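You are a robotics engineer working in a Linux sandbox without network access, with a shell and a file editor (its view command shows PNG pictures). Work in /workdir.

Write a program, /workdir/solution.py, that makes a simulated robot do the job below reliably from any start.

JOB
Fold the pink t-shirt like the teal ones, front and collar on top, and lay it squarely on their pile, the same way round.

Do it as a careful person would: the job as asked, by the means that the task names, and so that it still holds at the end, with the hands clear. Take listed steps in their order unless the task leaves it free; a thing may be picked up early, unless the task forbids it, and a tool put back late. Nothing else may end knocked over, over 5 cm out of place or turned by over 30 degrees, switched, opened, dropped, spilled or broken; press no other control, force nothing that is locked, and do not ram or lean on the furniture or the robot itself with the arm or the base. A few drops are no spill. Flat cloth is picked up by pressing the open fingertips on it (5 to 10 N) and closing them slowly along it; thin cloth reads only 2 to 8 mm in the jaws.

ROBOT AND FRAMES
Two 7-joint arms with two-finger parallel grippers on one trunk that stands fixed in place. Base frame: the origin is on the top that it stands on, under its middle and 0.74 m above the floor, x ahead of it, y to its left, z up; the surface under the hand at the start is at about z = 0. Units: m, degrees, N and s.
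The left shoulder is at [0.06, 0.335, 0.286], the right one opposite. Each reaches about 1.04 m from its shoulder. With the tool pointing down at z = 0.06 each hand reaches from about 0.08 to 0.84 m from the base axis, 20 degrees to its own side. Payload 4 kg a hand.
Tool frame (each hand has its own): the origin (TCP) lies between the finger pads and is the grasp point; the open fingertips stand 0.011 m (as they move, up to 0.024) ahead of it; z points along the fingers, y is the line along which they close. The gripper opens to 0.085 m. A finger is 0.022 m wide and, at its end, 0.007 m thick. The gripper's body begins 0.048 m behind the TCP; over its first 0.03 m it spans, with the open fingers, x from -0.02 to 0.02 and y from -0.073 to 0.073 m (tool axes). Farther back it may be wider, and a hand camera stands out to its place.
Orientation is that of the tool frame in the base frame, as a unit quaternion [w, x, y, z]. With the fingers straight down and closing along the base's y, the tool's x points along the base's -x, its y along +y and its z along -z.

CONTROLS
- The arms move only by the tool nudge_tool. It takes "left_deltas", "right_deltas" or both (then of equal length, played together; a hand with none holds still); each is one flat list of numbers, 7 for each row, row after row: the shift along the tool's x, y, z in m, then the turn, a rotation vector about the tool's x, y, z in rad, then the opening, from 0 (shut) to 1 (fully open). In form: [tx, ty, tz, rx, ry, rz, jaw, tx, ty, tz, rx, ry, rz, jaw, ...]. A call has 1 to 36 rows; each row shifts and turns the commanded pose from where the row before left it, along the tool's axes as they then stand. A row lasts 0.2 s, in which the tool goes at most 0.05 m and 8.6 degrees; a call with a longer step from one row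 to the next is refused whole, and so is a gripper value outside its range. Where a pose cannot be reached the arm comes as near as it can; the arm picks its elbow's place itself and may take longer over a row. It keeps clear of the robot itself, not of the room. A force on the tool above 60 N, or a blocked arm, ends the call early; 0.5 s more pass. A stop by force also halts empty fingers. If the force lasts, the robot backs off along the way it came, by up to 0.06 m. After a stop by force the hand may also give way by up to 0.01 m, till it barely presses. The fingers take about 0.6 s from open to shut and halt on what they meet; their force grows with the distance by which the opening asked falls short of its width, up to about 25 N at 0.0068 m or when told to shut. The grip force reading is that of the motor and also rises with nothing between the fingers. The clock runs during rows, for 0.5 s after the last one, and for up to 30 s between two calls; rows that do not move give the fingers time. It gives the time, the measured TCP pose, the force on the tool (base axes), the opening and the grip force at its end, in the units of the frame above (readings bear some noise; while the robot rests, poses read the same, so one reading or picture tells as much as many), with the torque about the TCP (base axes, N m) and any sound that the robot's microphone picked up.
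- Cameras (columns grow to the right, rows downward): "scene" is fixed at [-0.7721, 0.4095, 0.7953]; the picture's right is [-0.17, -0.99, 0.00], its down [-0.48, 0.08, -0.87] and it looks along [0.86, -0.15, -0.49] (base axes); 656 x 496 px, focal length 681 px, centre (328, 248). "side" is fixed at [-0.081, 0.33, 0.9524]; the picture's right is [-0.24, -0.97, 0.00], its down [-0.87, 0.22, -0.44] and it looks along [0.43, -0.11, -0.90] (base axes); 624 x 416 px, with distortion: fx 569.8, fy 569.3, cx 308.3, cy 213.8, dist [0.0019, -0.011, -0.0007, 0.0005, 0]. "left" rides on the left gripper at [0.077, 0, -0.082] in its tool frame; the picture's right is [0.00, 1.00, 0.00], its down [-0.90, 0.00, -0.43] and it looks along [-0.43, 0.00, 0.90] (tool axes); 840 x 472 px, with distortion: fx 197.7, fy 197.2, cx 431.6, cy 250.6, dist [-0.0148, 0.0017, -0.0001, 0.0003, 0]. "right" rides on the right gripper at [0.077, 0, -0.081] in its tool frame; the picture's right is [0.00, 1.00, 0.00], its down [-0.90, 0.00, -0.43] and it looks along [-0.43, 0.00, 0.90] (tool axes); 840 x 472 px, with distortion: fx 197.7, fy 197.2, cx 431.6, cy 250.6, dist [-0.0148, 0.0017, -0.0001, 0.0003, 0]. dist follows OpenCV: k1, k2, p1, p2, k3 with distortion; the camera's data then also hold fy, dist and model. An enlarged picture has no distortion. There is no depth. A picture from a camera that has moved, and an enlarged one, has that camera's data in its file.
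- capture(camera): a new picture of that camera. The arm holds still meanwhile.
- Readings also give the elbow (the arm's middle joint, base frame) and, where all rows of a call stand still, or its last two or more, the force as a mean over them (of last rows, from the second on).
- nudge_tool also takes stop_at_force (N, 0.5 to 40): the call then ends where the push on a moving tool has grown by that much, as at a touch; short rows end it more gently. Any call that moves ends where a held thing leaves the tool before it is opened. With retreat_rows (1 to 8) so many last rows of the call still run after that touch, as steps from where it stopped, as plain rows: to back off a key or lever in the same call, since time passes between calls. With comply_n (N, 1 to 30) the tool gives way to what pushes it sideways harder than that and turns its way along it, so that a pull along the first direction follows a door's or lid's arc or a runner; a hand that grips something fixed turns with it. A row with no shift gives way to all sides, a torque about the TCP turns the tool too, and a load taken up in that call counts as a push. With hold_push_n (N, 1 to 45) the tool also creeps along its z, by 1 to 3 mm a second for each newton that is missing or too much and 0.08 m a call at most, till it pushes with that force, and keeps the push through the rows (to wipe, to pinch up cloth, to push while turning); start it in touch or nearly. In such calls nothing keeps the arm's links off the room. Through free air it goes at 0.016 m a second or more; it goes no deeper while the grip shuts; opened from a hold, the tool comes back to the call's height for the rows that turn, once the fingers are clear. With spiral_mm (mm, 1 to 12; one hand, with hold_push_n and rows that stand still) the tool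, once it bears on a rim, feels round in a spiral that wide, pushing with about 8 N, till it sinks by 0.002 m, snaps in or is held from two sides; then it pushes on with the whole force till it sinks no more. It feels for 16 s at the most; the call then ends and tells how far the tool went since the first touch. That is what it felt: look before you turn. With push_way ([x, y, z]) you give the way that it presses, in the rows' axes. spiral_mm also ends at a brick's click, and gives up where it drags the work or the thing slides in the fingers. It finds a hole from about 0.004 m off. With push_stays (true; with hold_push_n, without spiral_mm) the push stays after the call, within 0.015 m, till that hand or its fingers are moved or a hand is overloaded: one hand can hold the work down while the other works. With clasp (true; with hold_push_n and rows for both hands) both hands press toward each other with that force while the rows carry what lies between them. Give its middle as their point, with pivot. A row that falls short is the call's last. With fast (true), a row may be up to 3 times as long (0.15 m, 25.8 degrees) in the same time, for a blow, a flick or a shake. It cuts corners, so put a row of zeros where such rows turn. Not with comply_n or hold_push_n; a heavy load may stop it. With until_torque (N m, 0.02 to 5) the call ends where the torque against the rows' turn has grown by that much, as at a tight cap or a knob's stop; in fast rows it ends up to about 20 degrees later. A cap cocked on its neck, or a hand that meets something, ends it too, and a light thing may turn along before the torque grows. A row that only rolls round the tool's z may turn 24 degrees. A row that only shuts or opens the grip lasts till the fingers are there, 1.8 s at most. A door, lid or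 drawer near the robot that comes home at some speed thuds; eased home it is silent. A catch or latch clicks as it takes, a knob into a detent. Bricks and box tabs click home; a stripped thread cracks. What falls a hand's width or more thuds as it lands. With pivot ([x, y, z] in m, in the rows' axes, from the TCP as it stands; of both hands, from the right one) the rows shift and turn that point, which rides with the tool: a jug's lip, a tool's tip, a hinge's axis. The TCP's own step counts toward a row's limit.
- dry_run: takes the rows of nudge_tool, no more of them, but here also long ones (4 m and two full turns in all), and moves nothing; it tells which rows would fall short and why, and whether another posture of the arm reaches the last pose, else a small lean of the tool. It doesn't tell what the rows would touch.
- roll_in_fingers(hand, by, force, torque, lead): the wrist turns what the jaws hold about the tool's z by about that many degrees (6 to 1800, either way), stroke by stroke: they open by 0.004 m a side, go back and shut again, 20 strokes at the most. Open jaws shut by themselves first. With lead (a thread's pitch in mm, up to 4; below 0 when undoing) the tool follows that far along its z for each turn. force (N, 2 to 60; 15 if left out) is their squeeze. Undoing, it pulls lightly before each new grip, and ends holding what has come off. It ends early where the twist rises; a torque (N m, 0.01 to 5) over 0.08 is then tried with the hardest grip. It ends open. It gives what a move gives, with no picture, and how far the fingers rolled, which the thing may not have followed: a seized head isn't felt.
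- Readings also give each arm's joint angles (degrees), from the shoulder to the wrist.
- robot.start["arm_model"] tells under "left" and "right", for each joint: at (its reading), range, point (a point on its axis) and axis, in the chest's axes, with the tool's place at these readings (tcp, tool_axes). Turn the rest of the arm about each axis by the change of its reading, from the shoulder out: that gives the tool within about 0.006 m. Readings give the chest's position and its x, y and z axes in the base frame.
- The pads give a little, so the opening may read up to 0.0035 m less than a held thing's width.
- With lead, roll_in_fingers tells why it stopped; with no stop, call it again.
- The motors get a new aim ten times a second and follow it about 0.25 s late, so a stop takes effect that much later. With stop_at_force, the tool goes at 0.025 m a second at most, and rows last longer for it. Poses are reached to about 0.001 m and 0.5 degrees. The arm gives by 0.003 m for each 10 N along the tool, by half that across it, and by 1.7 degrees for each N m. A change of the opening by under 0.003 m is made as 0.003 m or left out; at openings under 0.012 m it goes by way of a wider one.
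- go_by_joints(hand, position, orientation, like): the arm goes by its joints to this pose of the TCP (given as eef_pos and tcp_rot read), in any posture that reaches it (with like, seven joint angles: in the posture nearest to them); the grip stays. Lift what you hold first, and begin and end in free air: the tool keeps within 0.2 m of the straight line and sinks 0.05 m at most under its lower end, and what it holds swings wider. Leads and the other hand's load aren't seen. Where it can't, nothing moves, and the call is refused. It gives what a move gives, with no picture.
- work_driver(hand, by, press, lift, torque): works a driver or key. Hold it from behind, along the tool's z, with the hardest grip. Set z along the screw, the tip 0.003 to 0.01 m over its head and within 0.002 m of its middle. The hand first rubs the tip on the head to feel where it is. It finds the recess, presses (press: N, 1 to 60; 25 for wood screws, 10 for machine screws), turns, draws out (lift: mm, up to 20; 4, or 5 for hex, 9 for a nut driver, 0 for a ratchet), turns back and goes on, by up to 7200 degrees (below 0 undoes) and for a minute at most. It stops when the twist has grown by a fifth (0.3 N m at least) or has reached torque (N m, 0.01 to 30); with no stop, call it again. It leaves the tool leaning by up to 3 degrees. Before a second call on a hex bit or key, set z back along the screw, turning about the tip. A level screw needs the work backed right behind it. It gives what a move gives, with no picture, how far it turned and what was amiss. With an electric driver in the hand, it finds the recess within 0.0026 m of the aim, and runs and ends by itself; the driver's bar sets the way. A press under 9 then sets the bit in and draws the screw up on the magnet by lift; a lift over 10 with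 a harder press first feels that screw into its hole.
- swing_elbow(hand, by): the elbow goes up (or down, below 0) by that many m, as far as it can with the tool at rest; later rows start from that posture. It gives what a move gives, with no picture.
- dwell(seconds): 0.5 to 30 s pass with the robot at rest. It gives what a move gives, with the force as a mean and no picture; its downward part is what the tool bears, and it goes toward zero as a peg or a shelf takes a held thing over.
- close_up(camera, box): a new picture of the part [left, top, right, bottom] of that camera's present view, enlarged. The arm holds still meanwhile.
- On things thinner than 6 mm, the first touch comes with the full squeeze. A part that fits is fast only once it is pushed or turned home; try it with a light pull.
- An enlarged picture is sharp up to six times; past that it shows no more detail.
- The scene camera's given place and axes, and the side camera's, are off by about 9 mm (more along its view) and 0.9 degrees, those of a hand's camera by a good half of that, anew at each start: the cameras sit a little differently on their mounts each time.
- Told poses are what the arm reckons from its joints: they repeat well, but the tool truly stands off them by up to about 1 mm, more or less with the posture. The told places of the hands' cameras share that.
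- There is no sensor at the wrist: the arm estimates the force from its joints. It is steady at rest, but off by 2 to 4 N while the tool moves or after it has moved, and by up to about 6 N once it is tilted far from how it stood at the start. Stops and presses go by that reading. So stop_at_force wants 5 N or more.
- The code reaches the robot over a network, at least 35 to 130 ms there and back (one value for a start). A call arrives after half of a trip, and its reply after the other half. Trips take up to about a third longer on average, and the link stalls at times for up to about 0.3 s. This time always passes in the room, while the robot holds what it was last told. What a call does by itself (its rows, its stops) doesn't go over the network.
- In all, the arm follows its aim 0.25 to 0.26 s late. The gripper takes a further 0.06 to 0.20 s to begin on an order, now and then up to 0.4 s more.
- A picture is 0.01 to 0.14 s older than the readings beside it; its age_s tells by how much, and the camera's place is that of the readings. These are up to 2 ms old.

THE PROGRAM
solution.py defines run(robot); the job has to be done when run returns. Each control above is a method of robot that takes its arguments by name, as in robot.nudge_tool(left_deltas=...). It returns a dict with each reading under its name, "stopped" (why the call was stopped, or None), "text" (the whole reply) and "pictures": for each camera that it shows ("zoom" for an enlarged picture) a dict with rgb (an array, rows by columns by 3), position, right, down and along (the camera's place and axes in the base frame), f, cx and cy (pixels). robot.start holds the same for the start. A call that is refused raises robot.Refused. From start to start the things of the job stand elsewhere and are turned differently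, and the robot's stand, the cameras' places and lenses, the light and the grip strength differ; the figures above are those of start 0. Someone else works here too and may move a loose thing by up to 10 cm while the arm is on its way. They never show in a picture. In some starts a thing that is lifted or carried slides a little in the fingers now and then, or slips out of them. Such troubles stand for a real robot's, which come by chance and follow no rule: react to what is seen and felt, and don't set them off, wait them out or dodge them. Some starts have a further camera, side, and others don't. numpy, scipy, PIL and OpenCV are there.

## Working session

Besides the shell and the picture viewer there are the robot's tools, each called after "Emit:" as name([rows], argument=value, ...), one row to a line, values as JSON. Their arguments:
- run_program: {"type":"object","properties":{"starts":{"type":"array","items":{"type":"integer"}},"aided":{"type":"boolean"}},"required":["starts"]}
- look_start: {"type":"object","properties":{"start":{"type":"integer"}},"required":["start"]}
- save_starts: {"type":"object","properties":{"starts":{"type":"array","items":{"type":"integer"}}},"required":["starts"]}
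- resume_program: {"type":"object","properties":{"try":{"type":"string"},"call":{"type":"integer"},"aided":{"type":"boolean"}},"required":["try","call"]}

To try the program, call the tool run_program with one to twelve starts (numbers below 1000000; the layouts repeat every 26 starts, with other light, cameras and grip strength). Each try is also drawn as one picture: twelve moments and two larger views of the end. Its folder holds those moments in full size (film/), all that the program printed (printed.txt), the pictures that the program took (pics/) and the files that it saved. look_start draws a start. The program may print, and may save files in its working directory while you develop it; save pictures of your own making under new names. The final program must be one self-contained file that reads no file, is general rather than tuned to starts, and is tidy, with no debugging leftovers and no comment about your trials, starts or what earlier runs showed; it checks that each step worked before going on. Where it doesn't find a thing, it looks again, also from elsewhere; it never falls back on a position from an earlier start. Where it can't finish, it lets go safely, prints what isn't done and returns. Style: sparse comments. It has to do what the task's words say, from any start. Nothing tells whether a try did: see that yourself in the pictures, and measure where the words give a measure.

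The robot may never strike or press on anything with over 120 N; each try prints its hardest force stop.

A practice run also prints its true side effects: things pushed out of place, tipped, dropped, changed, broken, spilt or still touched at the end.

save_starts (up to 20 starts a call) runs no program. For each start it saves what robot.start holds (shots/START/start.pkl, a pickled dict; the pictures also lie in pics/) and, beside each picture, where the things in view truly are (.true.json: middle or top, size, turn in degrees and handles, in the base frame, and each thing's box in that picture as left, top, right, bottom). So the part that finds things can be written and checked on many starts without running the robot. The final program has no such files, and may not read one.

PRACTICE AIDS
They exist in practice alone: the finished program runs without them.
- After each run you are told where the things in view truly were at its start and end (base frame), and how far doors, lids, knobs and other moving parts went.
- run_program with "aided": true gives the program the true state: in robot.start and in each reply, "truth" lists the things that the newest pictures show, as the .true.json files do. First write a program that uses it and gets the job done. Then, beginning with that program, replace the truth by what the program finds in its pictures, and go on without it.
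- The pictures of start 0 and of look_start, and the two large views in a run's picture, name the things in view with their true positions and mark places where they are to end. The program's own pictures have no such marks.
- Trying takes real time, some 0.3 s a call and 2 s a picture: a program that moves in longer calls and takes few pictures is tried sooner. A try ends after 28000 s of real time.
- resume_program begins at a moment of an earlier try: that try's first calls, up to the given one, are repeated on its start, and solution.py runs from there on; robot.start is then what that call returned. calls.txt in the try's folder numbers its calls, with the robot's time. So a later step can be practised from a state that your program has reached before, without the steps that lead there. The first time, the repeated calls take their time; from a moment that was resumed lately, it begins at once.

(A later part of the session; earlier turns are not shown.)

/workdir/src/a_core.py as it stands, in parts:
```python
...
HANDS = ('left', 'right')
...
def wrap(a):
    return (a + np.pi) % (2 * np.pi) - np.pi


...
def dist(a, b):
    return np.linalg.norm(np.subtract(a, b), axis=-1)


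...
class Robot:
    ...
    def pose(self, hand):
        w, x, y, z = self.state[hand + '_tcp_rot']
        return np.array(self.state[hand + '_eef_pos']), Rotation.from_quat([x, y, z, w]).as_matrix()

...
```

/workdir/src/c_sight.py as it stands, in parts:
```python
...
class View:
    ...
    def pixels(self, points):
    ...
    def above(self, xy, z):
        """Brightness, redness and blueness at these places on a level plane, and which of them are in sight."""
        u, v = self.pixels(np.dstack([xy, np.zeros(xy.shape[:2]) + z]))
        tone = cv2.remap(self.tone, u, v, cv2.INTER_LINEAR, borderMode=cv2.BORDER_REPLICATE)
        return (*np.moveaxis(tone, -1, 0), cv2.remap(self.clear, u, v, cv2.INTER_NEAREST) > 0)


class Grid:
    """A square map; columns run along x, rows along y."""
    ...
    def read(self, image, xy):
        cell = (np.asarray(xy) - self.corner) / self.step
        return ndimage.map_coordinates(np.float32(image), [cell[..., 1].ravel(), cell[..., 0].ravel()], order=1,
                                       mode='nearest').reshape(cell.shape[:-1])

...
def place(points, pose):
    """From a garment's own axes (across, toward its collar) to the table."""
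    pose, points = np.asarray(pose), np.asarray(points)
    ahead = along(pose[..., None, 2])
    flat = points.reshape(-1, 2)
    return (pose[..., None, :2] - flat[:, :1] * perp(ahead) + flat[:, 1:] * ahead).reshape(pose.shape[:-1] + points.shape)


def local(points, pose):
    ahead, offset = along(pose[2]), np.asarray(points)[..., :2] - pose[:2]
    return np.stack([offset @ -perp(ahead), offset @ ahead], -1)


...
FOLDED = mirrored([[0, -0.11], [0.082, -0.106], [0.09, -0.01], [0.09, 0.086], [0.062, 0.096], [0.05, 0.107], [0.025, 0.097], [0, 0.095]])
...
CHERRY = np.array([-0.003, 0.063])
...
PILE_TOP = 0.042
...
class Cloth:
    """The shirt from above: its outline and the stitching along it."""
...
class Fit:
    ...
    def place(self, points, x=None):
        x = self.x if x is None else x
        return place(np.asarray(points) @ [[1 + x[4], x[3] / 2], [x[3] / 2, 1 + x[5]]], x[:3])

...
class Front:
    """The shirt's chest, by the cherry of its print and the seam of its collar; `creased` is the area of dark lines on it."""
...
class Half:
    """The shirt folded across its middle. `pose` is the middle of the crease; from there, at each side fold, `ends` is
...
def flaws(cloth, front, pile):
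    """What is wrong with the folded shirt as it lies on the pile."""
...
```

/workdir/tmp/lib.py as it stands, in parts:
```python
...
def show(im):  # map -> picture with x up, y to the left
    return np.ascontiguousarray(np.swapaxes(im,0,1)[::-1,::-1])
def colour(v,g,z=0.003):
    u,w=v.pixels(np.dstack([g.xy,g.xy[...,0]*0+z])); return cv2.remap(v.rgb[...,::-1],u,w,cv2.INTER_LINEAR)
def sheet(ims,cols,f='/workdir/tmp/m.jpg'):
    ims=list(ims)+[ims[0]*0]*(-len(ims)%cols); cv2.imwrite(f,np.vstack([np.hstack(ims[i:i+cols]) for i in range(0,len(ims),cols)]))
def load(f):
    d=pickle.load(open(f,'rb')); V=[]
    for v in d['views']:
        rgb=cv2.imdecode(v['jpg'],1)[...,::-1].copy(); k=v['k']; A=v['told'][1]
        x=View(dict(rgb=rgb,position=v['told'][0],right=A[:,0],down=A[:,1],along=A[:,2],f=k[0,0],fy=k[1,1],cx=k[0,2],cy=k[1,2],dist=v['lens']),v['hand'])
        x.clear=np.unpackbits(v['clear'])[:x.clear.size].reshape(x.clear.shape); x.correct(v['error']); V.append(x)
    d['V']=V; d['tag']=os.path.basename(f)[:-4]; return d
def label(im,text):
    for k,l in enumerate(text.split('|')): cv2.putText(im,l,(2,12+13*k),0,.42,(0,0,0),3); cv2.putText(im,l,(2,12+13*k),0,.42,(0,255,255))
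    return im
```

```bash
cd /workdir; sed -n '/244|1891/,/257|1963/p' runs/015_start104/log.txt | cut -c1-200; sed -n '/201|1693/,$p' runs/015_start112/log.txt | cut -c1-200 | head -14; tail -25 runs/015_start104/calls.txt | cut -c1-220; cat mock/sim.py | head -120; python3 - <<'E'
exec(open('/workdir/tmp/lib.py').read())
d=load('runs/015_start112/k09_pile.pkl'); print(d['edges'])
E
```

```text
[244|1891] SHORT t: 244.5
left_eef_pos: [0.4063, 0.2945, 0.1046]
left_tcp_rot: [-0.027, 0.974, -0.147, -0.171]
left_contact_force: [1.0, 0.6, 0.9]
left_wrist_torque: [0.05, -0.14, -0.07]
left_opening: 0.0353
left_gripper_force: 0.1
left_joint angles: [16.0, 35.3, 11.3, 103.3, -2.9, 61.6, 13.3]
left_elbow: [0.2958, 0.268, 0.629]
right_eef_pos: [0.3292, 0.1786, 0.2584]
right_tcp_rot: [-0.056, 0.993, 0.037, -0.094]
r | o [35.3, 34.9] tip [[0.399, 0.297, 0.084], [0.325, 0.181, 0.237]] F [[1, 1, 1], [0, 0, -2]] q3 [11.3, 3.8] None
[247|1894] STOP t: 246.6
left_eef_pos: [0.3709, 0.3102, 0.1996]
left_tcp_rot: [-0.006, 0.974, -0.13, -0.183]
left_contact_force: [0.5, -1.0, 1.5]
left_wrist_torque: [0.14, -0.15, -0.12]
left_opening: 0.0353
left_gripper_force: 0.0
left_joint angles: [1.1, 23.6, -5.3, 102.2, 3.4, 75.4, 7.3]
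left_elbow: [0.228, 0.332 | o [35.3, 34.9] tip [[0.363, 0.312, 0.179], [0.301, 0.256, 0.196]] F [[0, -1, 2], [1, 2, 0]] q3 [-5.3, 4.8] stopped in row 5 (right hand): the force on the tool passed its l
[257|1963] pinched | o [1.1, 7.6] tip [[0.397, 0.298, 0.008], [0.22, 0.355, 0.009]] F [[0, -1, 7], [0, 1, 7]] q3 [-3.9, 3.6] None
[201|1693] STOP t: 200.7
left_eef_pos: [0.1908, 0.2363, 0.2989]
left_tcp_rot: [-0.009, 0.956, -0.291, -0.046]
left_contact_force: [0.9, 0.9, -1.4]
left_wrist_torque: [0.0, 0.12, 0.03]
left_opening: 0.0851
left_gripper_force: 0.1
left_joint angles: [52.2, -16.6, 12.8, 121.5, 2.4, 79.9, -6.7]
left_elbow: [-0.0078, 0. | o [85.1, 85.1] tip [[0.189, 0.237, 0.277], [0.253, 0.056, 0.366]] F [[1, 1, -1], [1, -2, -2]] q3 [12.8, -20.4] stopped in row 8 (left hand): the arm was blocked (upper arm o
[208|1705] flaws [] [-0.088, -0.115, 0.091, 0.112, 0.002, 0.003, 0.01, 0.002, 0.93, -0.007, 0.017, -0.001] | o [85.1, 85.1] tip [[0.295, 0.219, 0.319], [0.213, 0.052, 0.318]] F [[1, -1, -1], [-1, -2, 
[208|1705] result None | o [85.1, 85.1] tip [[0.295, 0.219, 0.319], [0.213, 0.052, 0.318]] F [[1, -1, -1], [-1, -2, -1]] q3 [0.6, -3.7] None
85 229.8 s nudge_tool
86 231.2 s go_by_joints
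87 231.3 s close_up
88 231.4 s close_up
89 235.1 s nudge_tool
90 238.1 s go_by_joints
91 238.2 s close_up
92 238.3 s close_up
93 244.5 s nudge_tool
94 246.6 s nudge_tool
95 248.1 s nudge_tool
96 249.4 s nudge_tool
97 257.4 s nudge_tool
98 262.0 s nudge_tool
99 262.8 s nudge_tool
100 262.9 s capture
101 262.9 s capture
102 263.0 s capture
103 268.6 s nudge_tool
104 271.2 s nudge_tool
105 274.8 s nudge_tool
106 277.0 s go_by_joints
107 279.7 s go_by_joints
108 279.8 s close_up
109 279.9 s close_up
"""Runs solution.py against the kinematic mock with drawn pictures and scripted cloth."""
import sys,os,pickle,time; sys.path[:0]=['/workdir','/workdir/mock']
import numpy as np, cv2, mockbot, solution as S
cv2.setNumThreads(1)
W,X=pickle.load(open('/workdir/mock/world.pkl','rb')); NOISE=S.blur(np.random.default_rng(1).normal(size=(600,600)),1.5)
class M(mockbot.Mock):
    def __init__(s,n):
        super().__init__(n); s.w=W[n%26]; s.cloth=1; s.face=int(os.environ.get('FACE',1)); s.shirt=('heap',s.w['heap'],1,0.01); s.mount={}
        for h in S.HANDS:
            p,R=s.arm[h].fk(s.q[h])[:2]; c=s.start['pictures'][h]; s.mount[h]=R.T@(c['position']-p),R.T@np.array([c['right'],c['down'],c['along']]).T
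        s.start['pictures']={h:s.start['pictures'][h] for h in S.HANDS}
    def moved(s,jaws,o):
        for h,j in jaws.items(): s.open[h]=max(j*0.085,0.004)
    def render(s,h,f,cx,cy):
        p,R=s.arm[h].fk(s.q[h])[:2]; eye=p+R@s.mount[h][0]; A=R@s.mount[h][1]; u,v=np.meshgrid(np.arange(840),np.arange(472))
        d=np.dstack([(u-cx)/f,(v-cy)/f,u*0+1])@A.T; hit=lambda z:eye[:2]+d[...,:2]*((z-eye[2])/np.minimum(d[...,2],-1e-3))[...,None]
        xy=hit(0); im=np.zeros((472,840,3))+[90,45,15]; im[xy@s.w['wall'][0]>s.w['wall'][1]]=[130,108,108]; im[S.margin(s.w['edges'],xy)>0]=170
        im*=(1+0.2*cv2.remap(NOISE,*np.float32((xy[...,0]*300+300,xy[...,1]*300+300)),1))[...,None]
        for name,pose,m,z in sorted([('teal',s.w['pile'],1,0.012),('teal',s.w['pile'],1,0.024),('teal',s.w['pile'],1,0.036),s.shirt],key=lambda t:t[3]):
            l=np.float32((S.local(hit(z),pose)*[m,1]+0.45)*1000); k=cv2.remap(np.uint8(X[name][1]),l[...,0],l[...,1],0)>0; im[k]=cv2.remap(X[name][0],l[...,0],l[...,1],1)[k]
        return dict(rgb=np.uint8(im.clip(0,255)),position=eye.tolist(),right=A[:,0].tolist(),down=A[:,1].tolist(),along=A[:,2].tolist(),f=f,cx=cx,cy=cy)
    def capture(s,camera):
        c=s.start['pictures'][camera]; return dict(s.reading(),pictures={camera:s.render(camera,c['f'],c['cx'],c['cy'])})
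    def close_up(s,camera,box):
        assert 0<=box[0]<box[2]<=840 and 0<=box[1]<box[3]<=472 and all(type(b) is int for b in box)
        c=s.start['pictures'][camera]; k=min(840/(box[2]-box[0]),472/(box[3]-box[1]))
        return dict(s.reading(),pictures={'zoom':s.render(camera,c['f']*k,420+(c['cx']-(box[0]+box[2])/2)*k,236+(c['cy']-(box[1]+box[3])/2)*k)})
def effect(job,lay,pose,before):
    m=job.link; name,old,mir,z=m.shirt; tips=np.array([job.mock_end[h][:2] for h in S.HANDS]); grips=np.array([before[h][:2] for h in S.HANDS])
    if lay.name=='ends': m.shirt=('cuffs' if m.face else 'cuffsback',pose,1,0.006); return
    if 'pile' in lay.name: m.shirt=('folded',m.w['pile'],1,0.056); return
    if lay.name=='half': m.shirt=('halved',np.r_[S.place([0,0.0175],pose),pose[2]+np.pi],1,0.006); return
    lay.start=S.frame(lay.grips,lay.inside); flip=np.sign(S.local(grips[0],lay.start)[0])!=np.sign(S.local(tips[0],pose)[0])
    if 'cuffs' in name: old=np.r_[S.place([0,-0.09],old),old[2]]
    pts=S.local(S.place(np.array([[0,0],[0,1.]]),old),lay.start)
    a,b=S.place(pts*[-1 if flip else 1,1]+[0,lay.width/2],pose); front=(name in('flat','cuffs'))!=flip
    m.shirt=('flat' if front else 'back',np.r_[a,S.heading(b-a)],1,0.004)
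perform,let_go=S.Job.perform,S.Job.let_go
def p2(job,lay,plan):
    ok=perform(job,lay,plan)
    if ok: effect(job,lay,plan.end,{h:plan[2][h][0]['p'] for h in S.HANDS})
    m=job.link; g=S.Grid((0.25,0),0.7,0.004); im=np.zeros(g.xy.shape[:2]+(3,),np.uint8)+60; im[g.xy@m.w['wall'][0]>m.w['wall'][1]]=(90,90,140); im[S.margin(m.w['edges'],g.xy)>0]=200
    im[g.draw(S.place(S.FOLDED,m.w['pile']))]=(120,130,20); l=np.float32((S.local(g.xy,m.shirt[1])+0.45)*1000); k=cv2.remap(np.uint8(X[m.shirt[0]][1]),l[...,0],l[...,1],0)>0; im[k]=cv2.remap(X[m.shirt[0]][0],l[...,0],l[...,1],1)[k][:,::-1]
    for c,r in (((0.06,0.335),0.047),((0.06,-0.335),0.047),((0.01,0),0.05)): im[S.dist(g.xy,c)<r]=255
    for h,c in zip(S.HANDS,((0,0,255),(255,0,0))):
        P=np.int32((np.array([x['p'][:2]+S.PAD*x['r'][:2,2] for x in plan[2][h]])-g.corner)/g.step); cv2.polylines(im,[P],False,c); cv2.circle(im,tuple(map(int,P[0])),3,c)
    im=np.ascontiguousarray(np.swapaxes(im,0,1)[::-1,::-1])[60:290]; cv2.putText(im,f'{os.getcwd().split("start")[-1]} {lay.name} {plan[1]:.1f}',(2,14),0,.5,(0,255,255)); cv2.imwrite(f'p{job.count:02d}.png',im)
    if plan[1]>4 and os.environ.get('DBG'):
        poses=plan[2]; P=job.planner; rows=S.lines({h:(poses[h][0]['p'],poses[h][0]['r']) for h in S.HANDS},poses,pace=0.06,swing=0.25); B=[]; np.set_printoptions(linewidth=200,suppress=True)
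        for h in S.HANDS:
            q=P.arm[h].solve(*(np.array(x) for x in zip(*rows[h]))); a,e=P.arm[h].drift(rows[h],poses[h][0]['q']); c,b=P.hindrance(h,q,a,e); B.append(b); k=c.argmax()
            print(lay.name,h,c.round(0).astype(int),'worst',np.degrees(a[k]).round(),'usual',np.degrees(q[k]).round(),'elbow',e[k].round(2),'p',rows[h][k][0].round(2),'strain',P.arm[h].strain(a[k]*[1,1,1,.3,1,1]).round(1))
        print('gap',(S.gap(B[0],S.RADII,B[1],S.RADII)*1000).astype(int))
    return ok
def l2(job,*a,**k): job.mock_end={h:job.tip(h) for h in S.HANDS}; return let_go(job,*a,**k)
S.Job.perform,S.Job.let_go=p2,l2
if __name__=='__main__':
  for n in map(int,sys.argv[1:]):
    d=f'/workdir/tmp/mk/start{n}'; os.system(f'rm -rf {d}; mkdir -p {d}'); os.chdir(d); m=M(n); t=time.time(); S.run(m)
    print(n,'robot',round(m.t),'real',round(time.time()-t),' '.join((lambda w:f'{w[1]}:{float(w[3]):.0f}/{float(w[4]):.1f}' if w[2]=='plan' else '('+' '.join(w[1:4])+')')(l.split()) for l in open('log.txt') if ' plan ' in l or 'SHORT' in l or 'result' in l or ' option ' in l and (l.split()[3]=='None' or float(l.split()[3])>6)),flush=True)
[(array([0.99996192, 0.00872654]), np.float64(0.4739942884596257)), (array([-0.00872654,  0.99996192]), np.float64(0.47469101967524396)), (array([-0.99996192, -0.00872654]), np.float64(0.1420057115403743)), (array([ 0.00872654, -0.99996192]), np.float64(0.5733089803247562))]
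```

View /workdir/runs/015_start112/film.png

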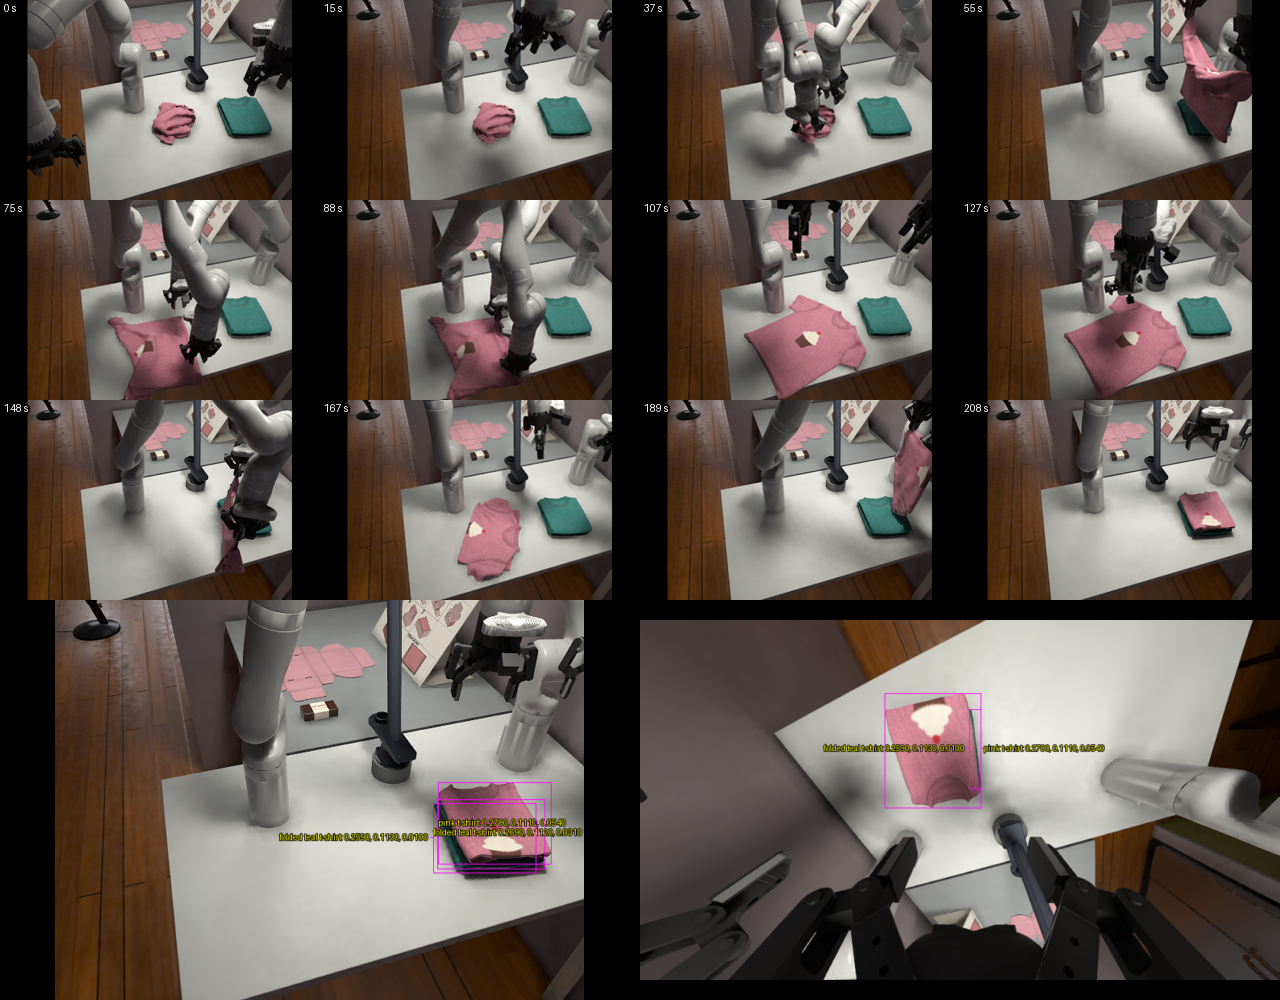

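```bash
cd /workdir; python3 - <<'E'
exec(open('/workdir/tmp/lib.py').read())
ims=[]
for s in (122,126,124):
    for f in sorted(glob.glob(f'runs/015_start{s}/k*.pkl')):
        if 'first' in f or 'pilelook' in f: continue
        d=load(f); z=0.055 if 'pile' in d['tag'] else 0.004
        c=Cloth(d['V'],d['spot'],d['edges'],z-0.004); g=Grid(c.centre if c.found else d['spot'],0.29,0.003)
        v=max(d['V'],key=lambda v:v.above(c.grid.xy,z)[3][c.mask].mean() if c.found else 0)
        ims.append(label(show(colour(v,g,z)),f"{s} {d['tag']}"))
sheet(ims,9)
E
for s in 122 126 124; do grep -E "option|plan|laid|pinched" runs/015_start$s/log.txt | cut -c1-170 | grep -E "pile|half" ; done
```

```text
[96|992] option half 0.104 | o [85.3, 85.3] tip [[0.343, 0.356, 0.458], [0.265, 0.103, 0.457]] F [[-2, 0, -2], [0, -2, -2]] q3 [-5.1, -7.5] None
[96|992] half plan 5.508 0.104 [0.24, 0.3, 2.356] [[0.228, 0.105], [0.376, 0.351]] 0.292 | o [85.3, 85.3] tip [[0.343, 0.356, 0.458], [0.265, 0.103, 0.457]] F [[-2, 0, -2
[131|1210] option pile 0.0 | o [85.3, 85.3] tip [[0.191, 0.009, 0.239], [0.272, -0.156, 0.318]] F [[-2, 2, 0], [0, 2, 0]] q3 [-2.3, 3.7] None
[131|1210] pile plan 5.444 0.0 [0.27, -0.045, 7.51] [[0.303, 0.366], [0.43, 0.238]] 0.181 | o [85.3, 85.3] tip [[0.191, 0.009, 0.239], [0.272, -0.156, 0.318]] F [[-2, 2, 
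[487|3292] option half 0.0 | o [84.8, 84.8] tip [[0.271, 0.315, 0.457], [0.348, 0.063, 0.459]] F [[-2, 1, 0], [1, 0, -2]] q3 [6.4, -3.9] None
[487|3292] half plan 11.297 0.0 [0.4, 0.26, 0.785] [[0.228, 0.314], [0.43, 0.108]] 0.292 | o [84.8, 84.8] tip [[0.271, 0.315, 0.457], [0.348, 0.063, 0.459]] F [[-2, 1, 0]
[523|3427] option pile 0.272 | o [85.3, 85.3] tip [[0.272, 0.01, 0.238], [0.275, -0.157, 0.398]] F [[-2, 0, -1], [0, 1, -1]] q3 [0.8, -0.2] None
[523|3427] pile plan 7.282 0.272 [0.275, -0.046, 7.517] [[0.464, 0.208], [0.335, 0.074]] 0.187 | o [85.3, 85.3] tip [[0.272, 0.01, 0.238], [0.275, -0.157, 0.398]] F [[-2,
[91|869] option half 0.0 | o [85.1, 85.1] tip [[0.27, -0.044, 0.458], [0.353, -0.3, 0.458]] F [[1, -1, 0], [-1, 0, 0]] q3 [-3.7, -4.0] None
[91|869] half plan 12.283 0.0 [0.18, -0.32, 3.142] [[0.488, -0.232], [0.202, -0.3]] 0.292 | o [85.1, 85.1] tip [[0.27, -0.044, 0.458], [0.353, -0.3, 0.458]] F [[1, -1, 0]
[134|1088] option pile 6.231 | o [85.1, 85.1] tip [[0.365, 0.105, 0.317], [0.208, -0.061, 0.318]] F [[0, 0, -2], [0, 0, 1]] q3 [0.9, -2.2] None
[134|1091] option half 0.311 | o [85.1, 85.1] tip [[0.365, 0.105, 0.317], [0.208, -0.061, 0.318]] F [[0, 0, -2], [0, 0, 1]] q3 [0.9, -2.2] None
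[134|1091] half plan 17.512 0.311 [0.24, -0.22, 2.618] [[0.174, -0.465], [0.178, -0.173]] 0.292 | o [85.1, 85.1] tip [[0.365, 0.105, 0.317], [0.208, -0.061, 0.318]] F [[0
[237|1870] option half 0.0 | o [85.1, 85.1] tip [[0.262, -0.124, 0.46], [0.341, -0.381, 0.458]] F [[1, -1, 1], [0, 1, 1]] q3 [-5.0, -7.4] None
[237|1870] half plan 10.996 0.0 [0.18, -0.32, 3.142] [[0.352, -0.396], [0.274, -0.116]] 0.292 | o [85.1, 85.1] tip [[0.262, -0.124, 0.46], [0.341, -0.381, 0.458]] F [[1, 
[278|2020] option pile 7.25 | o [84.8, 84.8] tip [[0.362, 0.105, 0.318], [0.204, -0.061, 0.318]] F [[-1, -1, 1], [-1, 1, 0]] q3 [0.1, 0.6] None
[278|2023] option half 0.307 | o [84.8, 84.8] tip [[0.362, 0.105, 0.318], [0.204, -0.061, 0.318]] F [[-1, -1, 1], [-1, 1, 0]] q3 [0.1, 0.6] None
[278|2023] half plan 17.373 0.307 [0.24, -0.22, 2.618] [[0.177, -0.473], [0.179, -0.181]] 0.292 | o [84.8, 84.8] tip [[0.362, 0.105, 0.318], [0.204, -0.061, 0.318]] F [[-
[323|2203] option pile 0.709 | o [84.8, 85.1] tip [[0.357, 0.104, 0.238], [0.2, 0.025, 0.397]] F [[-1, -1, -1], [-1, 1, 1]] q3 [-6.9, -1.3] None
[323|2203] pile plan 7.77 0.709 [0.308, 0.009, 5.274] [[0.276, -0.141], [0.433, -0.233]] 0.182 | o [84.8, 85.1] tip [[0.357, 0.104, 0.238], [0.2, 0.025, 0.397]] F [[-1, -
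[515|3368] option half 0.0 | o [85.1, 84.8] tip [[0.262, -0.125, 0.458], [0.341, -0.381, 0.458]] F [[1, -1, -1], [0, 1, 1]] q3 [7.5, -9.2] None
[515|3368] half plan 11.048 0.0 [0.18, -0.32, 3.142] [[0.336, -0.406], [0.26, -0.128]] 0.292 | o [85.1, 84.8] tip [[0.262, -0.125, 0.458], [0.341, -0.381, 0.458]] F [[1, 
[550|3488] option pile 7.089 | o [85.1, 85.1] tip [[0.361, 0.105, 0.319], [0.204, -0.062, 0.32]] F [[1, 0, 0], [0, 1, 1]] q3 [-2.1, -2.0] None
[550|3491] option half 0.145 | o [85.1, 85.1] tip [[0.361, 0.105, 0.319], [0.204, -0.062, 0.32]] F [[1, 0, 0], [0, 1, 1]] q3 [-2.1, -2.0] None
[550|3491] half plan 17.227 0.145 [0.24, -0.22, 2.618] [[0.181, -0.472], [0.176, -0.18]] 0.292 | o [85.1, 85.1] tip [[0.361, 0.105, 0.319], [0.204, -0.062, 0.32]] F [[1, 
[258|1959] option half 0.0 | o [85.3, 85.3] tip [[0.383, 0.259, 0.457], [0.225, 0.097, 0.457]] F [[0, -1, -1], [0, 0, 0]] q3 [-4.8, -1.4] None
[258|1959] half plan 9.778 0.0 [0.48, 0.26, 6.021] [[0.359, 0.321], [0.227, 0.069]] 0.292 | o [85.3, 85.3] tip [[0.383, 0.259, 0.457], [0.225, 0.097, 0.457]] F [[0, -1, -
[304|2115] option pile 0.68 | o [85.3, 85.3] tip [[0.159, -0.058, 0.319], [0.24, -0.224, 0.238]] F [[0, 0, 0], [0, 1, 0]] q3 [-3.6, 4.4] None
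[304|2115] pile plan 9.205 0.68 [0.188, -0.037, 1.95] [[0.283, 0.22], [0.461, 0.172]] 0.185 | o [85.3, 85.3] tip [[0.159, -0.058, 0.319], [0.24, -0.224, 0.238]] F [[0, 0,
```

View /workdir/tmp/m.jpg

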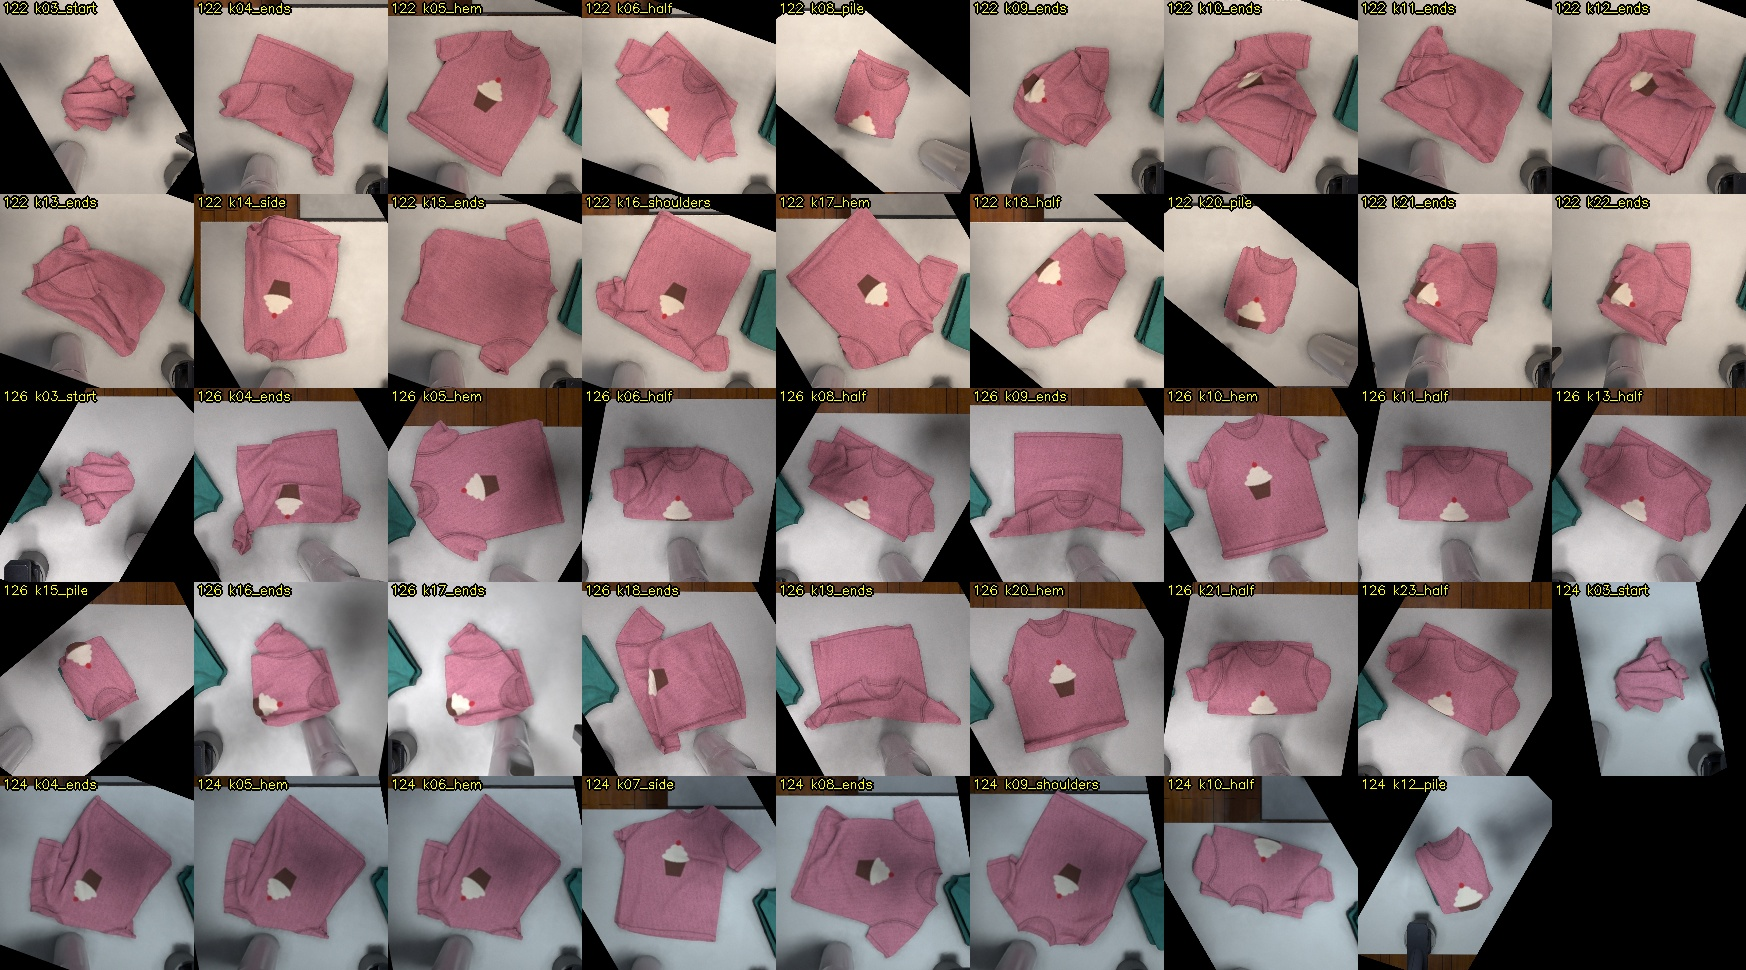

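```bash
cd /workdir; for s in 124 122 126; do echo == $s; grep -E "again|missed|no hover|back|laid False|up False" -B1 runs/015_start$s/log.txt | cut -c1-230; done; python3 - <<'E'
exec(open('/workdir/tmp/lib.py').read())
ims=[]
for f in ['122/k06_half','122/k08_pile','122/k18_half','122/k20_pile','126/k13_half','126/k15_pile','124/k10_half','124/k12_pile']:
    d=load(f'runs/015_start{f}.pkl'); pile='pile' in f
    if pile: pose=d['pile']; R=0.16; z=0.06
    else:
        c=Cloth(d['V'],d['spot'],d['edges']); h=Half(c,Front(c)); pose=np.r_[place([0,0.105],h.pose),h.pose[2]]; R=0.25; z=0.006
    l=np.dstack(np.meshgrid(np.linspace(-R,R,460),np.linspace(R,-R,460))); xy=place(l,pose)
    v=min(d['V'],key=lambda v:dist(v.eye[:2],pose[:2])); u,w=v.pixels(np.dstack([xy,xy[...,0]*0+z])); im=cv2.remap(v.rgb[...,::-1].copy(),u,w,1)
    if pile: cv2.polylines(im,[np.int32((FOLDED*[1,-1]+R)*230/R)],True,(0,255,255))
    ims.append(label(im,f))
sheet(ims,4)
E
```

```text
== 124
[72|622] hem plan 25.226 0.021 [0.44, 0.4, 1.047] [[0.49, 0.258], [0.306, 0.054]] 0.288 | o [84.8, 85.3] tip [[0.304, 0.372, 0.457], [0.227, 0.117, 0.458]] F [[0, -1, -1], [1, 0, 0]] q3 [3.1, 3.0] None
[84|685] again ['right'] | o [3.2, 0.0] tip [[0.49, 0.258, 0.005], [0.306, 0.053, 0.04]] F [[-3, 0, 6], [0, 0, 2]] q3 [-1.3, 6.4] None
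[89|761] again ['right'] | o [3.2, 0.0] tip [[0.49, 0.258, 0.005], [0.305, 0.061, 0.035]] F [[-3, 0, 6], [1, 1, 0]] q3 [-1.4, 6.7] None
[94|821] missed | o [3.2, 0.0] tip [[0.49, 0.258, 0.005], [0.303, 0.067, 0.04]] F [[-2, 0, 6], [1, 0, 2]] q3 [-1.4, 5.8] None
--
[100|868] hem plan 25.227 0.021 [0.44, 0.4, 1.047] [[0.495, 0.255], [0.307, 0.051]] 0.288 | o [85.3, 85.3] tip [[0.383, 0.294, 0.458], [0.225, 0.127, 0.458]] F [[0, 0, -1], [0, 0, 0]] q3 [6.3, 1.6] None
[114|971] again ['right'] | o [5.6, 0.0] tip [[0.496, 0.254, 0.005], [0.307, 0.051, 0.005]] F [[-1, 1, 7], [0, 2, 2]] q3 [-1.9, 4.8] None
[118|1009] again ['right'] | o [5.6, 0.0] tip [[0.496, 0.255, 0.005], [0.306, 0.058, 0.034]] F [[0, 1, 7], [0, 0, 2]] q3 [-1.9, 5.2] None
[123|1045] missed | o [5.6, 0.0] tip [[0.496, 0.255, 0.005], [0.305, 0.065, 0.038]] F [[0, 1, 7], [0, 1, 2]] q3 [-1.9, 4.9] None
== 122
== 126
```

View /workdir/tmp/m.jpg

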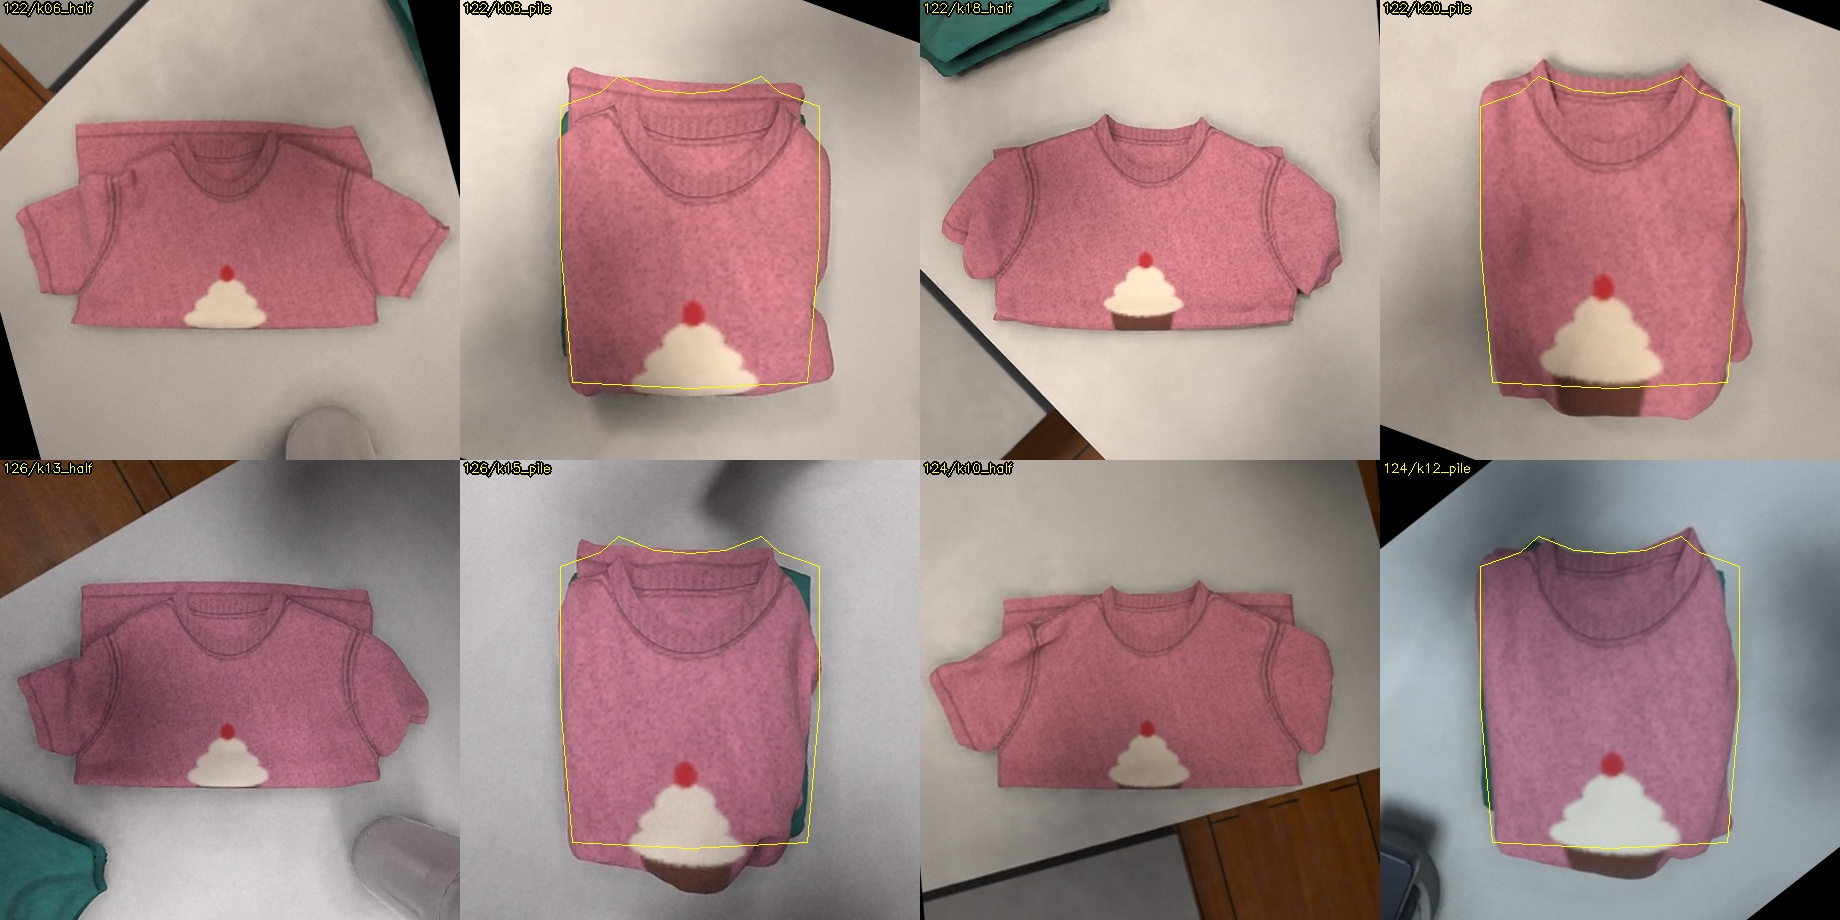

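```bash
cd /workdir; cat > tmp/an1.py <<'E'
exec(open('/workdir/tmp/lib.py').read())
import re,ast
np.set_printoptions(suppress=True,linewidth=200)
def rec(l):
    m=re.search(r'\| o (\[.*?\]) tip (\[\[.*?\]\]) F',l); return np.array(ast.literal_eval(m[1])),np.array(ast.literal_eval(m[2]))
for D in sorted(glob.glob(f'/workdir/runs/{sys.argv[1]}_start*')):
    L=[l for l in open(D+'/log.txt') if l[0]=='[']; piles=sorted(glob.glob(D+'/k*_pile.pkl')); n=0
    for i,l in enumerate(L):
        if ' pile plan ' not in l: continue
        nx=lambda w:next(x for x in L[i:] if x.split()[1]==w)
        f=piles[n]; n+=1; k=int(os.path.basename(f)[1:3]); hf=[x for x in sorted(glob.glob(D+'/k*_half.pkl')) if int(os.path.basename(x)[1:3])<k][-1]
        d=load(hf); c=Cloth(d['V'],d['spot'],d['edges']); h=Half(c,Front(c)); o,t=rec(nx('pinched')); o2,_=rec(nx('stretched')); o3,t3=rec(nx('laid'))
        g=local(t,h.pose); cr=g[:,1].argmin(); e=load(f); c2=Cloth(e['V'],e['spot'],e['edges'],PILE_TOP+0.012); fr=Front(c2); w=flaws(c2,fr,e['pile']); e3=local(t3,e['pile'])
        ch=local(place(CHERRY,fr.pose),e['pile'])[1]; ch0=local(place(CHERRY,Front(c).pose),h.pose)[1]
        print(D[-3:],HANDS[cr],'crease',g[cr].round(3),o[cr],o2[cr],o3[cr],'collar',g[1-cr].round(3),o[1-cr],o2[1-cr],o3[1-cr],'end',e3[cr].round(3),e3[1-cr].round(3),'low',flaws.last[1],'cherry',round(ch,3),'grew',round(ch-flaws.last[1]-ch0,3),'turn',round(np.degrees(wrap(e['pile'][2]-h.pose[2]))))
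E
python3 tmp/an1.py 015; python3 - <<'E'
import cv2,glob,numpy as np
ims=[]
for f in ['122/w19','126/w14','124/w11','112/w08','116/w07','107/w07']:
    for c in ('scene','left'):
        g=glob.glob(f'/workdir/runs/015_start{f}_pilehang_{c}.jpg')
        im=cv2.resize(cv2.imread(g[0]),(620,420)); cv2.putText(im,f,(5,20),0,.7,(0,255,255),2); ims.append(im)
cv2.imwrite('/workdir/tmp/m.jpg',np.vstack([np.hstack(ims[i:i+3]) for i in range(0,12,3)]))
E
```

```text
104 right crease [-0.093  0.007] 7.6 4.0 4.0 collar [-0.091  0.193] 1.1 1.1 1.1 end [-0.072 -0.102] [-0.074  0.087] low -0.124 cherry -0.052 grew 0.012 turn 43
107 right crease [0.091 0.012] 8.2 4.1 4.1 collar [0.088 0.197] 5.4 5.1 5.1 end [ 0.073 -0.101] [0.072 0.092] low -0.112 cherry -0.047 grew 0.004 turn -2
110 right crease [0.091 0.012] 1.9 1.9 1.9 collar [0.091 0.198] 5.3 4.3 4.3 end [ 0.073 -0.101] [0.072 0.094] low -0.112 cherry -0.038 grew 0.008 turn 92
112 right crease [0.09  0.011] 5.6 4.8 4.8 collar [0.091 0.193] 4.4 4.4 4.4 end [ 0.072 -0.101] [0.073 0.087] low -0.115 cherry -0.042 grew 0.004 turn 108
116 left crease [0.09 0.01] 4.0 3.6 3.6 collar [0.089 0.19 ] 7.2 6.4 6.4 end [ 0.074 -0.101] [0.073 0.088] low -0.114 cherry -0.04 grew 0.008 turn 44
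117 right crease [0.09  0.013] 6.4 2.3 2.3 collar [0.091 0.196] 8.5 4.4 4.4 end [ 0.072 -0.101] [0.074 0.092] low -0.109 cherry -0.044 grew -0.001 turn 92
119 right crease [0.091 0.012] 6.4 3.6 3.6 collar [0.091 0.194] 7.6 3.6 3.6 end [ 0.074 -0.097] [0.073 0.091] low -0.115 cherry -0.047 grew 0.005 turn 94
122 left crease [-0.09   0.011] 7.1 3.6 3.6 collar [-0.091  0.19 ] 2.8 2.8 2.8 end [-0.072 -0.106] [-0.072  0.083] low -0.116 cherry -0.061 grew -0.003 turn 26
122 left crease [-0.091  0.015] 2.4 2.4 2.4 collar [-0.09   0.196] 4.3 4.1 4.1 end [-0.073 -0.105] [-0.072  0.089] low -0.125 cherry -0.038 grew 0.016 turn 115
124 right crease [-0.089  0.016] 4.4 3.6 3.6 collar [-0.09   0.198] 3.6 3.6 3.6 end [-0.072 -0.1  ] [-0.07   0.092] low -0.128 cherry -0.052 grew 0.013 turn -143
125 left crease [-0.09   0.013] 2.5 2.1 2.1 collar [-0.091  0.199] 4.7 4.4 4.4 end [-0.072 -0.102] [-0.074  0.093] low -0.119 cherry -0.047 grew 0.005 turn -80
126 left crease [-0.089  0.014] 4.3 3.6 3.6 collar [-0.09   0.192] 3.6 3.3 3.3 end [-0.074 -0.104] [-0.072  0.085] low -0.141 cherry -0.062 grew 0.019 turn -117
129 right crease [0.092 0.014] 4.0 3.6 3.6 collar [0.091 0.193] 5.3 4.3 4.0 end [ 0.071 -0.1  ] [0.072 0.087] low -0.116 cherry -0.04 grew 0.011 turn -85
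```

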